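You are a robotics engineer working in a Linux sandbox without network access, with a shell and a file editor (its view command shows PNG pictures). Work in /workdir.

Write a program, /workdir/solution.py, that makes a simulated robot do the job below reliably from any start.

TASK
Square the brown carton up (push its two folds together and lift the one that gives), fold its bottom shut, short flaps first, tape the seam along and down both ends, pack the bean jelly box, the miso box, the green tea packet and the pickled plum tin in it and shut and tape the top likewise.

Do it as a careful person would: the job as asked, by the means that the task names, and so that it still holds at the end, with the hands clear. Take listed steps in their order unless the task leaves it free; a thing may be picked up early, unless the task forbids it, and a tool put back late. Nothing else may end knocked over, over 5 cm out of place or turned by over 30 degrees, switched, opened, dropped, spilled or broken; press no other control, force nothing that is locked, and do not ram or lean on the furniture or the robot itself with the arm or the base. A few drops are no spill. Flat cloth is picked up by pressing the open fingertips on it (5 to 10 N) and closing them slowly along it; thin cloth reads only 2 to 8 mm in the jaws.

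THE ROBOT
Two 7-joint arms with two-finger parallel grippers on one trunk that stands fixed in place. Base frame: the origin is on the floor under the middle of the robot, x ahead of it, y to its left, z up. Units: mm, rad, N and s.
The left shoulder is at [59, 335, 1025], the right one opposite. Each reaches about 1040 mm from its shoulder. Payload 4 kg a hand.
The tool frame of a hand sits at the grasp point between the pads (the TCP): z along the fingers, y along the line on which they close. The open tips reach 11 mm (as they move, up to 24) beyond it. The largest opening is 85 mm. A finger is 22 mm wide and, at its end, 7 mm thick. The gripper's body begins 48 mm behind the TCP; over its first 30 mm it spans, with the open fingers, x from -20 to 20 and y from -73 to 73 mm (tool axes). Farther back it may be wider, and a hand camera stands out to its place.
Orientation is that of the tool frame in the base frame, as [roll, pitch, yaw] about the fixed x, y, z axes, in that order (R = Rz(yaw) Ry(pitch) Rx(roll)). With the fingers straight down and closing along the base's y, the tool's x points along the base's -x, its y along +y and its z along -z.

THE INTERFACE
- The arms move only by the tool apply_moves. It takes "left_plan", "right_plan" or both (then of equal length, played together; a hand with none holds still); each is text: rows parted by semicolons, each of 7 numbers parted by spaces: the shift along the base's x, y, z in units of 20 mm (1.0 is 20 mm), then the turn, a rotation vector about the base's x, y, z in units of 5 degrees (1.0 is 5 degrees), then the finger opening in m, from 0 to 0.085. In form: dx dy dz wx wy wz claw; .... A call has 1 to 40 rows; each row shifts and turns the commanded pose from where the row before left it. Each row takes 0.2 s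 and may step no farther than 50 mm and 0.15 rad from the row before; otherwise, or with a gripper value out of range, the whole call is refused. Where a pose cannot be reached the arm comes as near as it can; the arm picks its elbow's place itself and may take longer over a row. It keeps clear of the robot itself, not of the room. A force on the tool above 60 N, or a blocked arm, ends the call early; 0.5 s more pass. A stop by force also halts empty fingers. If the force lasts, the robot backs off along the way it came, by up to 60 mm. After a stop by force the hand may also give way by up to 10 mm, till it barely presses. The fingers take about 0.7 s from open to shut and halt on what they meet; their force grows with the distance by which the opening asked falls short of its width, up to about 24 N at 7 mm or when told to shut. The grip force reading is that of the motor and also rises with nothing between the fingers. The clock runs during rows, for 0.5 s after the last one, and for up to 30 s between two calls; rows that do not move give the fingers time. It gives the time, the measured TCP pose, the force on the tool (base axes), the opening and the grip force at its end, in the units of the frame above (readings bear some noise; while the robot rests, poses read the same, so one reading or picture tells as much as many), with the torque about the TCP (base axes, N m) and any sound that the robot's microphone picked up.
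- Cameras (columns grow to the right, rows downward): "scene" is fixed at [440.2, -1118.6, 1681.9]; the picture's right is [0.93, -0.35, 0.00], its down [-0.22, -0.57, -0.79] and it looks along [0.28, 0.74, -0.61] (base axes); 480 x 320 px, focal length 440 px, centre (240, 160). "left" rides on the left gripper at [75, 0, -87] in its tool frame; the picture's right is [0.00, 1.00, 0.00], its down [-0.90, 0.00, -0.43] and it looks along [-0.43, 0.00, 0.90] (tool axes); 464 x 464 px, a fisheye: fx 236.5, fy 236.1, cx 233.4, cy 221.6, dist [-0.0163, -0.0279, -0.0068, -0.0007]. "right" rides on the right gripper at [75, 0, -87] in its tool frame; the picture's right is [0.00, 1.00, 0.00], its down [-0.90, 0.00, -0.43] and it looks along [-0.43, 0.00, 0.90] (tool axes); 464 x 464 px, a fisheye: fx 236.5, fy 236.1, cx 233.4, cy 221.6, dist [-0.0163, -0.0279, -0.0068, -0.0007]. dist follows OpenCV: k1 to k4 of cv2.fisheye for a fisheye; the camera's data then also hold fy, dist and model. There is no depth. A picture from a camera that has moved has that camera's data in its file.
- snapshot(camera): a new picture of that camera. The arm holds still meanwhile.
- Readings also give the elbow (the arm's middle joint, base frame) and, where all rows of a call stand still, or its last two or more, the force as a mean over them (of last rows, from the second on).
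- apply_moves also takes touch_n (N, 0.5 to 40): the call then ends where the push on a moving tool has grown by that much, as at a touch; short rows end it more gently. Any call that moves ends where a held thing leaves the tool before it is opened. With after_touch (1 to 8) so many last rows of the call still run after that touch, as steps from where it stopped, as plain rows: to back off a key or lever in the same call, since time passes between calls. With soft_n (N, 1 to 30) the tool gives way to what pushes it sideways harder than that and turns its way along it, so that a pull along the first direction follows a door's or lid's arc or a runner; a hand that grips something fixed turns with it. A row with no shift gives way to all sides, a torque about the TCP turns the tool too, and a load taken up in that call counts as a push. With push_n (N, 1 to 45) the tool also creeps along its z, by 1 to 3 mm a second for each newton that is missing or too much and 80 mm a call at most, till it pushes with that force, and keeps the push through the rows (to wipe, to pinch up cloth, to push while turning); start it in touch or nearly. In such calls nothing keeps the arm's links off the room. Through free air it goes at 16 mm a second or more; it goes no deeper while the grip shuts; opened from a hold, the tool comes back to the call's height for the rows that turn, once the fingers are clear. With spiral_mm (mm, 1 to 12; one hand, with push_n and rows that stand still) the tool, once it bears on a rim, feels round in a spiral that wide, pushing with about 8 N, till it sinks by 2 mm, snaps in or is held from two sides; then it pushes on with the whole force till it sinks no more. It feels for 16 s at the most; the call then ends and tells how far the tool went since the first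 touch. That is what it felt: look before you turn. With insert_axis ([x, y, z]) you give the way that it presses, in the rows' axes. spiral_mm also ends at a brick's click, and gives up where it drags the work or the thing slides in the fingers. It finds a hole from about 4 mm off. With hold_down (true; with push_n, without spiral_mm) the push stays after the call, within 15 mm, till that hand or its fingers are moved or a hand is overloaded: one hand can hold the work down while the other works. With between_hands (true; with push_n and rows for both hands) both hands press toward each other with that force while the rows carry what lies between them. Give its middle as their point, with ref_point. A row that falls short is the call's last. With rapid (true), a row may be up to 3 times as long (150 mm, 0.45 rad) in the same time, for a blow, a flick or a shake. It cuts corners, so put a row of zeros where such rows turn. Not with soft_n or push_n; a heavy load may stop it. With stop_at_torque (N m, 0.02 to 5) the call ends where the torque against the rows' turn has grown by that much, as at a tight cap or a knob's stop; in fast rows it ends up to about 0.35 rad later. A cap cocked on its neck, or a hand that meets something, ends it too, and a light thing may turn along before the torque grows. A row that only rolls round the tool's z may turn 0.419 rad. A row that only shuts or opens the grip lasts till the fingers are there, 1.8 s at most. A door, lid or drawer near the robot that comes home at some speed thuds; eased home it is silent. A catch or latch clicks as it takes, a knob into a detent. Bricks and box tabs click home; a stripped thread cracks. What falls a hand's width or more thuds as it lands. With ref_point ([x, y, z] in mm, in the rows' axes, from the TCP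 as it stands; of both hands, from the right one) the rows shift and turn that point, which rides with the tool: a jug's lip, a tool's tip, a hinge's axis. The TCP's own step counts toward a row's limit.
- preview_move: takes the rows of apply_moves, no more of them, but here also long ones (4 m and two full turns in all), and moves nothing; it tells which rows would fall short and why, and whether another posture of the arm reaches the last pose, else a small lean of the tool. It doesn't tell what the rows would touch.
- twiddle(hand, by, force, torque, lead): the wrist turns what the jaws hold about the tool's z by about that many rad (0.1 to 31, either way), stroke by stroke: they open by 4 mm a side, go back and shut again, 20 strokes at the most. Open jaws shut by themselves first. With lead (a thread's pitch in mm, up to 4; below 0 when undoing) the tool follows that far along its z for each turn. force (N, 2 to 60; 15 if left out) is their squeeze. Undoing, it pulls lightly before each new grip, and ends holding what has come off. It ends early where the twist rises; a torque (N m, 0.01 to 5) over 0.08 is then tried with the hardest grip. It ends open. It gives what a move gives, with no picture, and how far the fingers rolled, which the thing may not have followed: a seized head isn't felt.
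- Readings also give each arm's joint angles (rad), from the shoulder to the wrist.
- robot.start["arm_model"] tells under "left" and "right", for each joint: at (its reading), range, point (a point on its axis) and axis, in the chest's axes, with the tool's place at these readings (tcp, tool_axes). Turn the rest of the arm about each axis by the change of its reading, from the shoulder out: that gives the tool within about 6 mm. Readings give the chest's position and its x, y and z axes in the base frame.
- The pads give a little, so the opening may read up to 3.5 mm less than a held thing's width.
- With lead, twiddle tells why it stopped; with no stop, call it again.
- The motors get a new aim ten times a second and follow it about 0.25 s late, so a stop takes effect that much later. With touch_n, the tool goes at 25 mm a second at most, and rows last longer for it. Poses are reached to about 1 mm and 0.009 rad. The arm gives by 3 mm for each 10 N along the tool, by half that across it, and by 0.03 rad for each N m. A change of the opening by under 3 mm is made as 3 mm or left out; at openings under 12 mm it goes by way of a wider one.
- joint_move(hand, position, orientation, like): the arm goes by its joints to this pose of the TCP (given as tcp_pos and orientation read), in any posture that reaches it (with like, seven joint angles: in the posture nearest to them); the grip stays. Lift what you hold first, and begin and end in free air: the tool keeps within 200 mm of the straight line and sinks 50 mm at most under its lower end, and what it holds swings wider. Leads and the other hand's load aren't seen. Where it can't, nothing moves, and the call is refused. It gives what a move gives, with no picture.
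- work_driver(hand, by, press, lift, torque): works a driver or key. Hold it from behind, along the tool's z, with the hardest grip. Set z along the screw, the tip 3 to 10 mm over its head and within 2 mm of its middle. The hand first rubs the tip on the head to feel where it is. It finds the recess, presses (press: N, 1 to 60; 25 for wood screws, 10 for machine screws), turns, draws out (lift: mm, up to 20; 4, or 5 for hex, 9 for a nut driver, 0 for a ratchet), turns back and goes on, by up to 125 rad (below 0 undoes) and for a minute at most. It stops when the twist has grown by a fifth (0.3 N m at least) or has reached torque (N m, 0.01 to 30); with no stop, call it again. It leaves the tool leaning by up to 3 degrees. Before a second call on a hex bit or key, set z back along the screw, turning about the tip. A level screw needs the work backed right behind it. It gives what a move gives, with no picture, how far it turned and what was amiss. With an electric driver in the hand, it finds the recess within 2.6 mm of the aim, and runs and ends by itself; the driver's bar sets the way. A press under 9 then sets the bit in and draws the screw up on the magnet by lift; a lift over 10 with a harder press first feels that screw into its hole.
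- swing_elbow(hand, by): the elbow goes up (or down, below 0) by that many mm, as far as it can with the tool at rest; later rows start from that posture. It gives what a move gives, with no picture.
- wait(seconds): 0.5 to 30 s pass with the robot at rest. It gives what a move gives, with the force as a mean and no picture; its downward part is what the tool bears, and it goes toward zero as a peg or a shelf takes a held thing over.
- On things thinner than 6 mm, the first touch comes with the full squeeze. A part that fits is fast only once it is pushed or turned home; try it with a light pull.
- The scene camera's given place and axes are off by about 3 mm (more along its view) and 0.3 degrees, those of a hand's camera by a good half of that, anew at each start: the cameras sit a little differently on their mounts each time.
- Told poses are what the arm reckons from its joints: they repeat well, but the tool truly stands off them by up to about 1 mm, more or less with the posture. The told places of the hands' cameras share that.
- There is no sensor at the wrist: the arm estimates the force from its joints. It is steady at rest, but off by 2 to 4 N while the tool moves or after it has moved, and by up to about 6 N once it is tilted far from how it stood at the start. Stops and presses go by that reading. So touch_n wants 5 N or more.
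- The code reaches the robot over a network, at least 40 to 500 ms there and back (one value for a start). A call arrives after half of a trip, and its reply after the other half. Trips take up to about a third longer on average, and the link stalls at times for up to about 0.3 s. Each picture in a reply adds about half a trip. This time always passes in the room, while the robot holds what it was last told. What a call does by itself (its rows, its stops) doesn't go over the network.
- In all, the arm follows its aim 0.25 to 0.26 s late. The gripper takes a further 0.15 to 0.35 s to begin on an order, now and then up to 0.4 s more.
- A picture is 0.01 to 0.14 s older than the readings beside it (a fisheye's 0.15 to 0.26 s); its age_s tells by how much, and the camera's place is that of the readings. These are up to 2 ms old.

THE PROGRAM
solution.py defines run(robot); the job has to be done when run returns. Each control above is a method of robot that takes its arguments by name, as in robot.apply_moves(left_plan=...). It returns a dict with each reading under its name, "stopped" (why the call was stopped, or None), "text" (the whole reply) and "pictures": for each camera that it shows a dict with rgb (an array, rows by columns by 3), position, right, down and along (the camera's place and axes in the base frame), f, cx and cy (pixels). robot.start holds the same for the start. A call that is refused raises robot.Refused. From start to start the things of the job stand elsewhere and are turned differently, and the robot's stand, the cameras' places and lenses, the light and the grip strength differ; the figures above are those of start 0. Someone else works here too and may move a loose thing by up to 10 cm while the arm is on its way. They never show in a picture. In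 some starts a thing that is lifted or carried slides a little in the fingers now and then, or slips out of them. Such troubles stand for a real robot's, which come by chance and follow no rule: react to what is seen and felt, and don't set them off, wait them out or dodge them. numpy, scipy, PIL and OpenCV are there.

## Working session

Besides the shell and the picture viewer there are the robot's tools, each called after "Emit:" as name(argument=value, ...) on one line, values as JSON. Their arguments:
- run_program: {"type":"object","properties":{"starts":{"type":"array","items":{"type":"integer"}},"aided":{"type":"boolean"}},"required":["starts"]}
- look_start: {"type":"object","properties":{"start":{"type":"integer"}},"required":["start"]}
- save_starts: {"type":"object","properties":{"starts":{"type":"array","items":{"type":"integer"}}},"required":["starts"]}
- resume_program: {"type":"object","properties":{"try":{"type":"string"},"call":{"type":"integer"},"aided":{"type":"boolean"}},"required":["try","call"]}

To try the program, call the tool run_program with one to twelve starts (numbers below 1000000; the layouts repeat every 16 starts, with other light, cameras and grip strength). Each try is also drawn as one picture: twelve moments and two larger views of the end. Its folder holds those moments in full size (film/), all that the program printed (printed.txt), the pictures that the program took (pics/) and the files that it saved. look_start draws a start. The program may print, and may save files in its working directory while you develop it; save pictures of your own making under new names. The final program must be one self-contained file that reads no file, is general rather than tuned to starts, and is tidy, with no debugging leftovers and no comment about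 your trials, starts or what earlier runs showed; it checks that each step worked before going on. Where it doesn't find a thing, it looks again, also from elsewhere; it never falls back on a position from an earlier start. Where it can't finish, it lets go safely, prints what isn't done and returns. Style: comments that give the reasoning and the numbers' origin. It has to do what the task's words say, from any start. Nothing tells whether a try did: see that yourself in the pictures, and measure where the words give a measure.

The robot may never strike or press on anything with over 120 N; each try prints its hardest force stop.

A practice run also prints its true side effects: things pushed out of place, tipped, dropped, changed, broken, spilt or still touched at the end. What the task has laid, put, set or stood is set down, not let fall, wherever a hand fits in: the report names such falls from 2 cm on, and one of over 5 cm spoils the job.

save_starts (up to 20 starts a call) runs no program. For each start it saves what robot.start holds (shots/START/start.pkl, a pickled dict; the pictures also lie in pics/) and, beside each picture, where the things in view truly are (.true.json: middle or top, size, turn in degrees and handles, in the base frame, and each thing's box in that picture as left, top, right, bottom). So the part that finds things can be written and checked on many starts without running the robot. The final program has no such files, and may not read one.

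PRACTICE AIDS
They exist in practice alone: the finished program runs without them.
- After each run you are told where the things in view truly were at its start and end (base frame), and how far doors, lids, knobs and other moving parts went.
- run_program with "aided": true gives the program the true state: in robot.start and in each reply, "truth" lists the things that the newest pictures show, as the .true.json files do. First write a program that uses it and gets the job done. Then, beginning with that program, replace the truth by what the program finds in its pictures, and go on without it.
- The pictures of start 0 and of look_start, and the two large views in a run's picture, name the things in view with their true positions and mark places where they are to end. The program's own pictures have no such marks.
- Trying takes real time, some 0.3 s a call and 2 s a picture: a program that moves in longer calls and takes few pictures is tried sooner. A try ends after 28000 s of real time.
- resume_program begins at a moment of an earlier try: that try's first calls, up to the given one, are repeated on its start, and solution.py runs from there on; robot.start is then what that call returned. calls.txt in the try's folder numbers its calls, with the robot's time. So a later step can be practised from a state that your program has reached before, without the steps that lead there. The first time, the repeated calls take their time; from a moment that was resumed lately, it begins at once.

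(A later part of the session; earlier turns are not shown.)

```bash
cd /workdir; wc -l src/*.py; nproc
```

```text
   147 src/10_geometry.py
   186 src/20_body.py
   185 src/30_things.py
   238 src/40_planner.py
   153 src/50_motion.py
   254 src/60_vision.py
   456 src/70_plans.py
   694 src/80_job.py
    11 src/90_run.py
  2324 total
2
```

```bash
cd /workdir; cat src/80_job.py
```

```text
# ---------------------------------------------------------------------------------------
# Knowing where things are
# ---------------------------------------------------------------------------------------

class Scene:
    """Where everything is thought to be, and the looking that keeps that true."""

    def __init__(self, robot):
        self.bot = Bot(robot)
        self.greys = dict.fromkeys(HANDS, GREY)
        self.room = self.carton = None
        self.things = {}    # by name, what lies about
        self.packed = {}    # by name, what is in the carton, in the carton's own frame
        self.grip = None    # while the right hand has the gun: the tool's place and axes in the gun's frame
        self.busy = set()   # the hands that hold flaps down
        self.taken = None   # the name of what has been picked up and not yet put down, and the hand

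    def contents(self, carton=None):
        carton = carton or self.carton
        return [thing.turned(carton.axes, carton.centre + carton.axes @ thing.centre) for thing in self.packed.values()]

    def around(self, carton=None, without=()):
        """Everything that can be bumped into. Things that are to stay untouched count larger, by what they may be off."""
        carton = carton or self.carton
        unexplored = self.room.table + np.r_[70 * Z, np.zeros(12)]
        return np.vstack([self.room.table, self.room.rest, carton.solids() if carton else unexplored]
                         + [thing.solids() for thing in self.contents(carton)]
                         + [thing.solids(9 if name == TRAY else 4) for name, thing in self.things.items() if name not in without])

    def nearest(self, point):
        """The hands, the one with the shorter way to a point first."""
        return sorted(HANDS, key=lambda h: norm(self.bot.arms[h].shoulder - point))

    def view(self, hand):
        self.bot.call("snapshot", camera=hand)
        return View(self.bot.last["pictures"][hand], np.vstack([self.bot.balls(h, False) for h in HANDS]), self.greys[hand])

    def look_at(self, hand, target, turned=0):
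        """Takes a hand to where it sees a point from as high above as it can."""
        bot, solids = self.bot, self.around()
        home = bearing(bot.arms[hand].shoulder - target) + turned
        looks = ((plan_look, bot, hand, target, solids, bot.told[hand].gap, (300, 420), (home - 50, home + 50), (0, lean)) for lean in (20, 45, 65))
        bot.begin(best_plan(bot, "look", looks), solids)

    def stand_back(self, hand):
        """Takes a hand out of the other one's way, to where it sees the carton."""
        solids = self.around()
        look = (plan_look, self.bot, hand, self.carton.centre, solids, self.bot.told[hand].gap)
        self.bot.begin(best_plan(self.bot, "stand back", [look]), solids)

    def hiding(self, name):
        """The blocks that may hide a thing."""
        others = [self.carton, *self.contents(), *self.things.values()]
        return np.vstack([NOTHING] + [thing.solids() for thing in others if thing and thing.name not in (name, TRAY)])

    def search(self, guesses, views, reach=120, swing=30):
        """Finds a thing near one of some guesses; where these views don't show it, free hands look again from elsewhere.

        Gives the thing, and whether the hands could stay where they were.
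        """
        name, centre = guesses[0].name, guesses[0].centre
        hands = [h for h in self.nearest(centre) if h not in self.busy | self.bot.carrying]
        for again, turned in enumerate((0, 60, -60, 0, 120, None)):
            thing, fit = find(views, guesses, self.hiding(name), reach + 40 * again, min(swing + 30 * again, 180), self.bot.random)
            # It takes less to show that a thing is where it was.
            if fit.convincing(0.33 if near(thing, guesses[0]) else 0.44 - 0.015 * again):
                return thing, not again
            if turned is None or not hands:
                raise Trouble("I could not find the " + name)
            hand = hands[again // 3 % len(hands)]
            with contextlib.suppress(NoWay):
                self.look_at(hand, centre, turned)
            views = [self.view(hand)]

    def review(self, views, but):
        """Looks at whatever else lies near the hands. Tells whether all of it is still where it was, within what plans allow."""
        still = True
        for name, thing in self.things.items():
            if name not in (but, *(self.taken or ())) and min(distance(self.bot.place(h), thing.solids()) for h in HANDS) < 170:
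                seen, fit = find(views, [thing], self.hiding(name), 110, 30, self.bot.random)
                if fit.convincing(0.55):
                    self.things[name], still = seen, still and near(seen, thing, 14, 180 if name == TIN else 10)
        return still

    def survey(self):
        """The tray is looked for on the table's left third, the carton on its middle and the gun on its right."""
        room = self.room = find_room([View(picture) for picture in self.bot.robot.start["pictures"].values()])
        at = lambda left, depth=180: room.corner + room.deep * col(depth) + room.leftward * col(left)
        for hand, left in zip(HANDS, (-330, -950)):
            self.look_at(hand, at(left))
        views, random = [], self.bot.random
        for hand in HANDS:
            view = self.view(hand)
            self.greys[hand] = view.grey(at(random.uniform(-1350, -20, 3000), random.uniform(30, 400, 3000)))
            views.append(view.against(self.greys[hand]))
        # Flat cartons lie with their bottom flaps toward the packer.
        flat = Carton(at(-650), np.column_stack([room.leftward, Z, room.deep]), 2).resting()
        carton = self.search([flat], views, 250, 50)[0]
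        for name, left, swing in ((GUN, -950, 90), (TRAY, -330, 90)):
            self.things[name] = self.search([Thing(name, at(left), turn(Z, room.yaw)).resting()], views, 250, swing)[0]
        for name in GOODS:
            guess = Thing(name, self.things[TRAY].centre, self.things[TRAY].axes).resting(TABLE + TRAY_FLOOR)
            self.things[name] = self.search([guess], views, 120, 90)[0]
        self.carton = carton

    def see_carton(self, *rivals):
        """Looks where the carton is, or whether one of these rival states is nearer the truth.

        Tells whether the hands, and the things beside them, have stayed where they were.
        """
        views = [self.view(h) for h in HANDS]
        if not self.busy:
            self.carton, stayed = self.search([self.carton, *rivals], views)
            return stayed and self.review(views, "carton")
        # Held down, it can't have gone far; and the hands that hold it may see next to nothing of it.
        carton, fit = find(views, [self.carton], NOTHING, 10, 4, self.bot.random)
        if fit.convincing() and near(carton, self.carton, 40, 15):
            self.carton = carton
        return True

    def see_flaps(self, walls):
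        """Measures how far some upper flaps are folded, and gives the least of their angles."""
        views = [self.view(h) for h in HANDS]
        for wall in walls:
            state = lambda n: self.carton.folded(wall, n[3]).moved(n * (1, 1, 1, 0))
            fits = [Fit(views, lambda n: state(n).looks(), Carton.colours, (0, 0, 0, angle), (5, 5, 3, 7), NOTHING, self.bot.random)
                    for angle in range(0, 91, 10)]
            # Without clear evidence to the contrary, the flap is where it should be.
            best = max(fits, key=lambda f: f.worth - min(abs(f.numbers[3] - self.carton.flaps[1, wall]) / 4, 5))
            if best.convincing():
                self.carton = state(best.numbers)
        return self.carton.flaps[1, walls].min()

    def see_thing(self, name, hand):
        """The same for any other thing."""
        views = [self.view(hand)]
        self.things[name], stayed = self.search([self.things[name]], views, swing=45)
        return stayed and self.review(views, name)

    def note_packed(self, thing):
        axes = self.carton.axes
        self.packed[thing.name], self.taken = thing.turned(axes.T, (thing.centre - self.carton.centre) @ axes), None
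        del self.things[thing.name]

    def find_fallen(self, name, hand):
        """What has slipped out of a hand may lie on any side: on the table, on the tray, or in the carton."""
        carton, below = self.carton, self.bot.place(hand)
        sides = [np.eye(3), turn(X, 90), turn(X, -90) if name == GUN else turn(Y, 90), turn(X, 180)][:3 + (name in (GUN, TIN))]
        self.things.pop(name, None)
        if name != GUN and (np.abs((below - carton.centre) @ carton.axes)[:2] < (LONG / 2, WIDE / 2)).all():
            guesses = [Thing(name, below, side).resting(carton.centre[2] - HIGH / 2 + SUNK) for side in sides]
            self.things[name], fit = find([self.view(h) for h in HANDS], guesses, self.hiding(name), 80, 180, self.bot.random)
            return self.note_packed(self.things[name])
        with contextlib.suppress(NoWay):
            self.look_at(hand, level(below, TABLE))
        guesses = [Thing(name, below, side).resting(TABLE + TRAY_FLOOR / 2 * (name != GUN)) for side in sides]
        self.things[name] = self.search(guesses, [self.view(hand)], 200, 180)[0]

    def hold_gun(self, grip):
        """Notes how the right hand holds the gun, or (None) that it doesn't."""
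        self.grip = grip
        self.bot.arms["right"].load = (np.zeros((0, 5)) if grip is None
                                       else np.hstack([(GUN_BALLS[:, :3] - grip[0]) @ grip[1], GUN_BALLS[:, 3:]]))

    def see_grip(self):
        """Between the pads the gun can slide two ways and pivot. Tells whether its roller is still where it was."""
        place, tool, grip, view = self.bot.place("right"), self.bot.tool("right"), self.grip, self.view("right")
        slid = lambda n: (grip[0] + vec(n[0], 0, n[1]), turn(Y, n[2]) @ grip[1])

        def gun(held):
            return Thing(GUN, place - tool @ held[1].T @ held[0], tool @ held[1].T)

        fits = [Fit([view], lambda n: gun(slid(n)).looks(), gun(grip).colours, (along, 0, pivot), (5, 5, 4), NOTHING, self.bot.random)
                for pivot in range(-32, 33, 8) for along in (-20, 0, 20)]
        best = max(fits, key=lambda f: f.worth - norm(f.numbers) / 4)
        if best.support < 0.45:
            raise Trouble("the tape gun is not in the hand as it should be")
        self.hold_gun(slid(best.numbers))
        roller = [held.centre + held.axes @ ROLLER for held in (gun(grip), gun(self.grip))]
        return norm(roller[1] - roller[0]) < 5


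# ---------------------------------------------------------------------------------------
# The job
# ---------------------------------------------------------------------------------------

class Job(Scene):
    def __init__(self, robot):
        super().__init__(robot)
        self.spot = self.seam = None        # where the carton is worked on, and its seam's bearing
        self.folds, self.holding = {}, None     # each hand's plan for its long flap; the left hand's pose on both
        self.gun_home = self.gun_taken = None   # where the gun belongs, if it was slid nearer, and where it was picked up

    def prepare(self, what, plans, name="carton", hand=None):
        """Plans a step and goes to its start. There, and again just above a thing, it looks whether that has been moved."""
        def unmoved():
            stayed = self.see_thing(name, hand) if hand else self.see_carton()
            return stayed and plan.follow(planned, self.things.get(name, self.carton))

        for _ in range(5):
            planned, plan = self.things.get(name, self.carton), best_plan(self.bot, what, plans())
            self.bot.begin(plan, self.around())
            if unmoved():
                if "hover" not in plan.stages:
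                    return plan
                self.bot.play(plan, "hover")
                if unmoved():
                    return plan
        raise Trouble("the %s kept moving" % name)

    def check_squeeze(self, leftward, least, most):
        """Whether something between the hands holds them apart, by so many mm more than they were told."""
        bot = self.bot
        return least < sum(SIDE[h] * (bot.place(h) - bot.told[h].place) @ leftward for h in HANDS) < most

    def check_there(self, hand, slack):
        """Whether nothing keeps a hand more than slack mm from where it was told to be."""
        return norm(self.bot.place(hand) - self.bot.told[hand].place) < slack

    def check_heard(self, sound, since):
        """Whether the tape has made more than so many sounds, and this one last."""
        return self.bot.heard[since:][-1:] == [sound]

    def check_gap(self, hand, width):
        return -4.5 < self.bot.gap(hand) - width < 3

    def take(self, plan, stage, name, hand, width):
        """Goes down round a thing, feeling for anything in the way, and grips it."""
        bot = self.bot
        if not bot.play(plan, stage, step=8, touch_n=9):
            bot.grip(**{hand: 0})
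            self.taken = name, hand
            if self.check_gap(hand, width):
                return
        raise Trouble("the fingers did not get hold of the " + name)

    def choose_spot(self):
        """Where the standing carton is worked on, and which way its seam runs.

        It has to stand on the table, clear of tray and gun, within both arms' reach; and the right
        wrist's straight way of 510 mm while taping has to stay in the ring that the wrist can reach.
        The left arm must get past the right shoulder to where its wrist is as it folds its long flap.
        """
        room, arms = self.room, self.bot.arms
        depth, left, seam = (a.ravel() for a in np.meshgrid(np.arange(100, 260, 10), np.arange(-1300, -200, 10), np.arange(-60, 21, 3)))
        centre = room.corner + room.deep * col(depth) + room.leftward * col(left)
        far, across = heading(seam), heading(seam + 90)
        outline = centre[:, None] + np.stack([far * a * LONG / 2 + across * b * WIDE / 2
                                              for a in (-1, 0, 1) for b in (-1, 0, 1)], 1)
        wrist = [centre + far * a - across * 268 + Z * z - arms["right"].shoulder
                 for a, z in ((170, 480), (-200, 480), (-390, 290))]
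        handle = centre[:, None] - far[:, None] * col([280, 330, 380]) + Z * 250
        span = {h: norm(level(centre - arms[h].shoulder)) for h in HANDS}
        passing = np.cross(arms["right"].shoulder - arms["left"].shoulder, unit(level(centre + across * 205 - arms["left"].shoulder)))[:, 2]
        scores = np.array([(room.depth(outline).min(1) + 35) / 20, (distance(outline, self.things[TRAY].solids()).min(1) - 15) / 35,
                           (distance(outline + Z * 30, self.things[GUN].solids()).min(1) - 30) / 50, (distance(handle, room.rest).min(1) - 20) / 30,
                           (REACH[1] - norm(wrist[0])) / 40, (np.minimum(norm(wrist[1]), norm(wrist[2])) - REACH[0]) / 42,
< truncated lines 260-404 >
....carton = plan.outcome()
            self.see_carton()
        raise Trouble("the carton would not go to its place")

    def deepest(self, wall):
        """How far a short flap can be folded in before its tip meets what is packed."""
        inward = self.carton.axes[:, 0] * (2 - wall)
        tops = [corners(thing.solids())[..., 2].max() for thing in self.contents() if (thing.centre - self.carton.centre) @ inward > 0]
        room = self.carton.flap(wall)[0][2] - max(tops, default=0) - 3
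        return 90 + np.degrees(np.arcsin(min(room / FLAP, 0.45)))

    def crease(self):
        """Folds each short flap in, so that it stays more than half shut."""
        bot, hands = self.bot, self.nearest(self.spot)
        for _ in range(7):
            self.put_in_place()
            wall = min((1, 3), key=lambda i: (self.carton.flaps[1, i] > 45, self.deepest(i)))
            if self.carton.flaps[1, wall] > 45:
                return
            self.stand_back(hands[1])
            try:
                plan = self.prepare("fold a short flap", lambda: [
                    (plan_crease, hands[0], self.carton, wall, self.deepest(wall) - less, self.around) for less in (0, 8)])
            except NoWay:
                hands.reverse()
                continue
            bot.play(plan, "near")
            bot.play(plan, "fold", step=6, angle=0.06)
            if self.check_there(hands[0], 9):
                bot.call("wait", seconds=8)     # for the crease to take its set
            bot.play(plan, "leave", step=12)
            self.carton = plan.outcome()
            self.see_flaps([wall])
        raise Trouble("a short flap would not fold")

    def fold_long(self, plan, hand):
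        """Folding a long flap takes up to 15 N; far more means that it has met a short flap's edge."""
        bot, self.folds[hand] = self.bot, plan
        bot.play(plan, "near", only=hand, step=10)
        if bot.play(plan, "fold", only=hand, step=6, angle=0.06, touch_n=32):
            raise Trouble("a long flap jammed")
        bot.play(plan, "press", only=hand, step=6)

    def fold_three(self):
        """Folds the short flaps, and one hand holds them down till the other one has folded a long flap onto them."""
        if self.busy:       # it has been tried before, and the flaps have sprung back since
            self.busy, self.carton = set(), self.carton.folded([1, 3], 0.6 * SPANNED)
            self.see_flaps([0, 1, 2, 3])
        self.crease()
        bot, (holder, helper) = self.bot, self.nearest(self.carton.centre)
        plan = self.prepare("fold a long flap", lambda: [(plan_long_flap, helper, self.carton, self.around, wall)
                                                         for wall in sorted((1, 3), key=self.deepest)])
        bot.play(plan, "over", only=holder)
        bot.play(plan, "catch", "span", only=holder, step=5, angle=0.05)
        self.carton, self.busy = self.carton.folded([1, 3], SPANNED), {holder}
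        self.see_carton()
        plan.follow(plan.result, self.carton)
        self.fold_long(plan, helper)
        bot.play(plan, "withdraw", only=holder)
        bot.play(plan, "turn", only=helper, step=6)
        self.carton, self.busy = plan.outcome(), {helper}

    def fold_last(self):
        """Folds the other long flap, and leaves the left hand holding them all."""
        bot, hand = self.bot, next(h for h in HANDS if h not in self.busy)
        later = bot.arms["left"].balls(self.folds["left"].joints["left"][-1], 62) if hand == "right" else bot.balls("right")
        plan = self.prepare("fold a long flap", lambda: [(plan_long_flap, hand, self.carton, self.around, None, later)])
        self.fold_long(plan, hand)
        bot.play(plan, "turn", step=6, angle=0.06)
        bot.play(self.folds["left"], "spread", "hold", only="left", step=5)
        bot.play(self.folds["right"], "leave", only="right")
        self.holding, self.busy = self.folds["left"].poses("spread")["left"][-1], {"left"}
        self.carton = self.carton.folded([0, 1, 2, 3], 90)
        self.see_carton()

    def slide_gun(self, goal):
        """goal() gives where the gun is to lie."""
        bot = self.bot
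        plan = self.prepare("slide the tape gun", lambda: [(plan_gun_slide, self.things[GUN], goal(), self.around(without=[GUN]))], GUN, "right")
        self.take(plan, "on", GUN, "right", 22)
        bot.play(plan, "slide", gap=0, step=8, angle=0.04)
        bot.grip(right=50)
        bot.play(plan, "leave")
        self.things[GUN], self.taken = plan.outcome(), None

    def take_gun(self):
        """The gun is carried by a steep grip; where the arm doesn't reach that, it first slides the gun nearer."""
        def excess():
            way = bot.arms["right"].shoulder - at_gun(self.things[GUN], grip, 0).back(WRIST).place
            return unit(level(way)), norm(way) - REACH[1] + 20

        def nearer():
            home.append(self.things[GUN])
            return home[-1].turned(np.eye(3), home[-1].centre + excess()[0] * (excess()[1] + 15))

        bot, grip, home = self.bot, gun_grip(), []
        if excess()[1] > 0:
            self.slide_gun(nearer)
            if not self.gun_taken:      # else it has only fallen there
                self.gun_home = self.gun_home or home[-1]
        plan = self.prepare("take the tape gun", lambda: [(plan_gun, self.things[GUN], grip, self.around())], GUN, "right")
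        self.take(plan, "on", GUN, "right", 22)
        lying = self.things.pop(GUN)
        self.gun_taken = self.gun_taken or lying
        self.hold_gun(grip)
        bot.carrying.add("right")
        bot.play(plan, "up", gap=0, step=10)
        self.see_grip()

    def roll(self, plan, stage, into):
        """Rolls tape onto an end of the carton, and gives the shift into it that this took.

        The tape sticks only under a steady push. So the roller goes a little at a time, and its aim is
        corrected till the arm gives by 5 mm (6 N). Tape that sticks is heard coming off the roll.
        """
        bot, since, extra = self.bot, len(self.bot.heard), 0
        for give in (5, 8):
            for pose in plan.poses(stage)["right"]:
                bot.go({"right": [pose + into * extra]}, step=6)
                extra = np.clip(extra + give - (bot.told["right"].place - bot.place("right")) @ into, 0, give + 2)
            if self.check_heard("rip", since):
                return {"right": into * extra}
        raise Trouble("the tape did not stick to the carton's end")

    def tape(self):
        if not self.grip:
            self.take_gun()
        bot, solids, far = self.bot, self.around(), self.carton.axes[:, 0]
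        for _ in range(4):
            plan = best_plan(bot, "tape the seam", [(plan_tape, self.carton, self.grip, self.holding, solids)])
            bot.begin(plan, solids)
            if self.see_grip():
                break
        self.roll(plan, "up", -far)
        since = len(bot.heard)
        bot.play(plan, "on", step=6, angle=0.05)
        if not self.check_heard("rip", since):
            raise Trouble("the tape did not stick to the flaps")
        bot.play(plan, "make way", step=12)
        bot.play(plan, "brace", step=6)
        bot.play(plan, "along", step=7, angle=0.05)
        shift, since = self.roll(plan, "down", far), len(bot.heard)
        for stage in ("cut", "cut again", None):
            if self.check_heard("snap", since):
                break
            if not stage:
                raise Trouble("the blade did not cut the tape")
            bot.play(plan, stage, shift=shift, step=4, angle=0.03)
        bot.play(plan, "leave", step=10)
        bot.play(plan, "let go")
        self.busy, bot.trail = set(), []

    def put_gun_back(self):
        if not self.grip:
            self.take_gun()
        bot, solids = self.bot, self.around()
        self.see_grip()
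        self.stand_back("left")
        for _ in range(4):
            grip = self.grip
            self.hold_gun(None)     # the plan is to bring the gun to the table, not to keep it clear of it
            try:
                plan = best_plan(bot, "put the tape gun back", [(plan_gun, self.gun_taken, grip, solids, 0)])
            finally:
                self.hold_gun(grip)
            bot.begin(plan, solids)
            if self.see_grip():
                break
        lying = plan.poses("on")["right"][0]
        bot.go({"right": [lying + Z * 15]})
        bot.go({"right": [lying + Z * -2]}, step=3)
        bot.carrying.clear()
        self.hold_gun(None)
        self.things[GUN], self.gun_taken, self.taken = self.gun_taken, None, None
        bot.grip(right=50)
        bot.go({"right": [p.opened(50) for p in plan.poses("start", "hover")["right"][::-1]]})
        bot.trail = []
        self.see_thing(GUN, "right")

    def finish_seam(self):
        """Puts the gun back and looks whether the tape holds; without it the flaps would stand at 55 degrees."""
        if self.gun_taken:
            self.put_gun_back()
        self.carton = self.carton.folded([0, 2], 90)
        self.see_carton()
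        if self.see_flaps([0, 2]) < 68:
            self.look_at(self.nearest(self.carton.centre)[0], self.carton.centre)      # for a second look from elsewhere
            raise Trouble("the tape does not hold the flaps")
        self.carton = self.carton.folded([0, 2], 90)

    def slide_gun_home(self):
        if self.gun_home:
            self.slide_gun(lambda: self.gun_home)

    def foot(self, name):
        """Where a thing is to stand. The hand fits in only on the carton's middle line, so there is a stack toward each end.

        They are kept as low as can be, for the short flaps must dip in to take a crease. With 12 mm
        left to the end walls, the longest things stand 16 mm apart.
        """
        def stacked(ends):
            """With the rest put toward these ends: how high it all gets, and where this thing stands."""
            spans = [(*np.sort(c[:, 0])[[0, -1]], c[:, 2].max()) for t in self.packed.values() for c in [np.vstack(corners(t.solids()))]]
            for (length, _, height), end in zip(sizes, ends):
                along, floor = end * min(LONG / 2 - 12 - length / 2, 62), SUNK - HIGH / 2
                under = [span for span in spans if span[0] - 4 < along + length / 2 and along - length / 2 < span[1] + 4]
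                if under:
                    low, high, floor = max(under, key=lambda span: span[2])
                    along = np.clip((low + high) / 2, -abs(along), abs(along))
                spans.append((along - length / 2, along + length / 2, floor + height))
            low, high, top = spans[-len(sizes)]
            return round(max(span[2] for span in spans)), vec((low + high) / 2, 0, top - sizes[0][2])

        rest = [name] + [other for other in GOODS if other in self.things and other != name]
        sizes = [self.things[other].outline()[0] for other in rest]
        return self.carton.centre + self.carton.axes @ min(map(stacked, itertools.product((1, -1), repeat=len(rest))), key=lambda s: s[0])[1]

    def pack(self, name):
        if name in self.packed:
            return
        bot, (hand, other) = self.bot, self.nearest(self.things[name].centre)
        self.stand_back(other)
        self.see_carton()
        self.put_in_place()
        carton = self.carton
        plan = self.prepare("pack the " + name, lambda: [(plan_pack, hand, self.things[name], carton, self.foot(name),
                                                          self.around(without=[TRAY]), self.around(without=[name]))], name, hand)
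        width = self.things[name].outline()[0][1]
        self.take(plan, "near", name, hand, width)
        bot.carrying.add(hand)
        bot.play(plan, "lift", gap=0, step=12)
        plan.follow(carton, carton)
        bot.play(plan, "carry", gap=0, step=18)
        self.see_carton()
        if not plan.follow(carton, self.carton) or bot.play(plan, "in", gap=0, step=10, touch_n=12):
            raise Trouble("the way into the carton was not free")
        # A touch that comes much too early is the other stack's edge: then the thing goes down nearer to its end wall.
        foot = (plan.outcome().centre - self.carton.centre) @ self.carton.axes
        shift, down = {hand: 0 * Z}, plan.poses("down")[hand][0]
        bot.go({hand: [down.opened(0) - 3 * Z]}, step=4, touch_n=7)
        if (bot.place(hand) - down.place)[2] > 15:
            shift[hand] = self.carton.axes[:, 0] * np.sign(foot[0]) * 8
            bot.go({hand: [bot.told[hand] + 8 * Z, bot.told[hand] + 8 * Z + shift[hand]]}, step=4)
            bot.go({hand: [down.opened(0) - 3 * Z + shift[hand]]}, step=4, touch_n=7)
        bot.carrying.clear()
        self.note_packed(plan.outcome().moved(np.append(shift[hand][:2], 0)))
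        bot.grip(**{hand: width + 9})
        bot.trail = []
        bot.play(plan, "leave", shift=shift, step=15)

    def recover(self):
        """After trouble the hands go back, and what they had picked up and no longer hold is looked for."""
        self.bot.retreat()
        if self.taken and not self.bot.carrying:
            self.hold_gun(None)
            self.find_fallen(*self.taken)

    def manage(self, name, step):
        """Tells whether a step got done. After trouble it is begun anew, from how things then stand."""
        for attempt in range(4):
            try:
                if attempt:
                    self.recover()
                step()
                self.bot.trail = []
                return True
            except (Trouble, self.bot.robot.Refused) as trouble:
                print("As I went to %s: %s." % (name, trouble))
        return False

    def give_up(self):
        """Puts down what is held and takes the hands off the carton."""
        def let_go(hand):
            self.bot.go({hand: [self.bot.told[hand].back(60) + Z * 60]}, touch_n=25)

        steps = [self.bot.retreat] + [lambda hand=hand: let_go(hand) for hand in self.busy]
        for step in steps + [lambda: self.grip and self.put_gun_back(), self.slide_gun_home]:
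            with contextlib.suppress(Trouble, self.bot.robot.Refused):
                step()

    def steps(self):
        def seal(end):
            return [("fold the %s's short flaps and a long one" % end, self.fold_three), ("fold its last flap", self.fold_last),
                    ("tape the " + end, self.tape), ("put the tape gun back and check the seam", self.finish_seam)]

        return ([("find the things", self.survey), ("choose where to work", self.choose_spot), ("square the carton", self.square),
                 ("stand the carton bottom up", lambda: self.stand(-1)), ("put it in place", self.put_in_place)]
                + seal("bottom")
                + [("turn the carton over", lambda: self.stand(-1)), ("put it in place", self.put_in_place)]
                + [("pack the " + name, lambda name=name: self.pack(name)) for name in GOODS]
                + seal("top") + [("slide the tape gun home", self.slide_gun_home)])
```

```bash
cd /workdir; sed -n 258,408p src/80_job.py
```

```text
                           (distance(outline + Z * 30, self.things[GUN].solids()).min(1) - 30) / 50, (distance(handle, room.rest).min(1) - 20) / 30,
                           (REACH[1] - norm(wrist[0])) / 40, (np.minimum(norm(wrist[1]), norm(wrist[2])) - REACH[0]) / 42,
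                           (passing - 290) / 22])
        merit = np.minimum(scores.min(0), 1) - np.maximum(span["left"], span["right"] - 80) / 300 - np.abs(seam + 30) / 300
        self.spot, self.seam = centre[merit.argmax()], float(seam[merit.argmax()])

    def handier(self):
        """Where a push on its far edge can take the flat carton so that its folds are nearer to the arms and have room."""
        carton, room = self.carton, self.room
        length, yaw, slip = (a.ravel() for a in np.meshgrid(np.arange(40, 170, 10), np.arange(-36, 37, 3), np.arange(-15, 16, 5)))
        start = bearing(carton.axes[:, 2])
        way = -heading(start + yaw / 2 + slip) * col(length)

        def at(t, along, far):
            return carton.centre + way * t + heading(start + yaw * t + 90) * along + heading(start + yaw * t) * far

        half = (LONG + WIDE) / 2
        sides = lambda t: np.stack([at(t, a, f) for a in (-half, half) for f in np.linspace(-1, 1, 9) * (HIGH / 2 + FLAP)], 1)
        gaps = [distance(sides(t), np.vstack([self.things[TRAY].solids(), self.things[GUN].solids()])).min(1) for t in (0.3, 0.6, 1)]
        folds = {h: at(1, half * SIDE[h], 0) for h in HANDS}
        # An arm that leans by 30 degrees reaches 860 mm over the table; a turn takes 3 mm of way for each degree.
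        scores = ([(930 - norm(level(folds[h] - self.bot.arms[h].shoulder))) / 70 for h in HANDS]
                  + [(room.depth(folds[h]) - 45) / 8 for h in HANDS]
                  + [gaps[0] / 10, gaps[1] / 15, gaps[2] / 50, np.where(3 * np.abs(yaw) > length, -9, 9)])
        best = (np.minimum(1, np.min(scores, 0)) - length / 800 - np.abs(yaw) / 300 - np.abs(slip) / 150).argmax()
        if room.depth(carton.centre + way[best]) < 45:
            raise NoWay("the hands can't get at both folds")
        return carton.turned(turn(Z, yaw[best]), carton.centre + way[best])

    def squarings(self):
        # Leaning over at 135 degrees, the left wall must pass above the tray and what is on it.
        carton = self.carton
        fold = carton.wall(0)[0] + carton.axes[:, 0] * LONG / 2
        free = distance(fold + carton.axes[:, 2] * col(np.linspace(-127, 127, 9)), self.things[TRAY].solids()).min()
        return ((plan_squaring, carton, slide, self.around) for slide in np.clip(np.array([75, 120, 45]) - free, 0, 110))

    def slide_carton(self):
        bot, hand = self.bot, self.nearest(self.carton.centre)[0]
        self.stand_back(OTHER[hand])
        plan = self.prepare("slide the carton", lambda: [(plan_slide, hand, self.carton, self.handier(), self.around)])
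        bot.play(plan, "down")
        bot.play(plan, "push", step=6, angle=0.03)
        bot.play(plan, "leave")
        self.carton = plan.outcome()
        self.see_carton()

    def lift_fold(self, higher):
        """Pushes the flat carton's folds together and lifts the one that gives, with the right tips so many mm higher than usual."""
        bot = self.bot
        plan, leftward = self.prepare("square the carton", self.squarings), self.carton.axes[:, 0]
        bot.play(plan, "down")
        bot.play(plan, "low", step=4)
        if not all(self.check_there(h, 4) for h in HANDS):
            bot.retreat()
            raise NoWay("something lies beside the carton's folds")
        # Heights count to a millimetre here, so the arms' own small misses are made up for.
        shift = {h: Z * (bot.told[h].place[2] - bot.place(h)[2] + higher * (h == "right")) for h in HANDS}
        # A carton that is lifted without opening stays 22 mm longer than one that has opened to 40 degrees.
        for stage, least, most in (("squeeze", 8, 40), ("crack", 3, 22)):
            bot.play(plan, stage, shift=shift, step=3)
            if not self.check_squeeze(leftward, least, most):
                bot.retreat()
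                return
        bot.play(plan, "raise", step=7, angle=0.06)
        bot.play(plan, "let go", step=25)
        bot.play(plan, "beyond", step=8)
        bot.call("wait", seconds=15)    # card creeps: the creases take their set only after some seconds
        bot.play(plan, "back", step=8)
        bot.play(plan, "leave")
        flat, self.carton = self.carton, plan.outcome().but(skew=88).resting()
        self.see_carton(flat)

    def square(self):
        """A tip that is too high passes over the fold, one that is too low gives it no lever: so other heights are tried.

        Where the hands can't get at both folds, the carton is first slid toward the table's edge.
        """
        heights = [0, -1.3, 1.3, -2.6, 0]
        for _ in range(8):
            if self.carton.skew > 70 or not heights:
                break
            try:
                self.lift_fold(heights[0])
                del heights[0]
            except NoWay:
                self.slide_carton()
        if self.carton.skew < 70:
            raise Trouble("the carton's fold did not give")

    def quarter_turn(self, index, end):
        """Turns the carton about one of its axes (by index) toward having its end (+1 or -1) up."""
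        def plans():
            carton = self.carton
            axis = carton.axes[:, index] * np.sign(carton.axes[:, index] @ heading(self.room.yaw / 2 + 90))
            senses = [s for s in (1, -1) if (turn(axis, 90 * s) @ carton.axes[:, 2])[2] * end > -0.5]
            wanted = wrap(self.seam + 90 * index - bearing(axis), 180)
            for yaw, spot in ((np.clip(wanted, -25, 25), self.spot), (0, carton.centre)):
                for driver, sense in itertools.product(self.nearest(carton.centre), senses):
                    yield (plan_quarter_turn, carton, axis, sense, driver, yaw, spot, self.around)

        plan = self.prepare("turn the carton", plans)
        self.bot.play(plan, "near")
        self.bot.play(plan, "take", step=5)
        self.bot.play(plan, "turn", step=12, angle=0.07)
        self.bot.play(plan, "set", step=5)
        self.bot.play(plan, "leave")
        unturned, self.carton = self.carton, plan.outcome()
        self.see_carton(unturned.but(centre=level(self.carton.centre, unturned.centre[2])))

    def stand(self, end):
        """Turns the carton till its end (+1 or -1, in its present frame) is up."""
        for _ in range(5):
            upright = self.carton.axes[2]
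            if upright[2] * end > 0.7:
                return
            self.quarter_turn(0 if abs(upright[1]) > 0.7 else 1, end)
        raise Trouble("the carton would not turn")

    def put_in_place(self):
        """Draws the standing carton to the spot, its seam the right way; and sets it square, unless tape does that."""
        def plans():
            carton = self.carton
            upright = [i for i in range(4) if carton.flaps[1, i] < 15]
            for yaw in sorted((self.seam, self.seam + 180), key=lambda a: abs(wrap(a - bearing(carton.axes[:, 0])))):
                goal = carton.turned(turn(Z, yaw - bearing(carton.axes[:, 0])), level(self.spot, carton.centre[2]))
                for wall in sorted(upright, key=lambda i: norm(carton.wall(i)[0] - bot.arms[hand].shoulder) + 100 * (i % 2)):
                    walls = {hand: wall, OTHER[hand]: (wall + 2) % 4} if both else {hand: wall}
                    yield plan_drag, walls, carton, goal.but(skew=90) if both else goal, self.around

        bot = self.bot
        for attempt in range(5):
            self.carton = self.carton.facing(self.seam)
            off, turned = norm(level(self.carton.centre - self.spot)), abs(bearing(self.carton.axes[:, 0]) - self.seam)
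            askew = self.carton.flaps[0].min() < 45 and abs(self.carton.skew - 90) > 2.2 + attempt / 4
            if off < 14 and turned < 4 and not askew:
                return
            both = askew and off < 40 and turned < 12
            hand = self.nearest(self.spot)[1 if both else 0]
            if not both:
                self.stand_back(OTHER[hand])
            plan = self.prepare("move the carton", plans)
            bot.play(plan, "near", step=12)
            bot.grip(**dict.fromkeys(plan.ways, 0))
            bot.play(plan, "drag", "set", gap=0, step=12, angle=0.07)
            bot.grip(**dict.fromkeys(plan.ways, 26))
            bot.play(plan, "leave")
            self.carton = plan.outcome()
            self.see_carton()
        raise Trouble("the carton would not go to its place")

    def deepest(self, wall):
```

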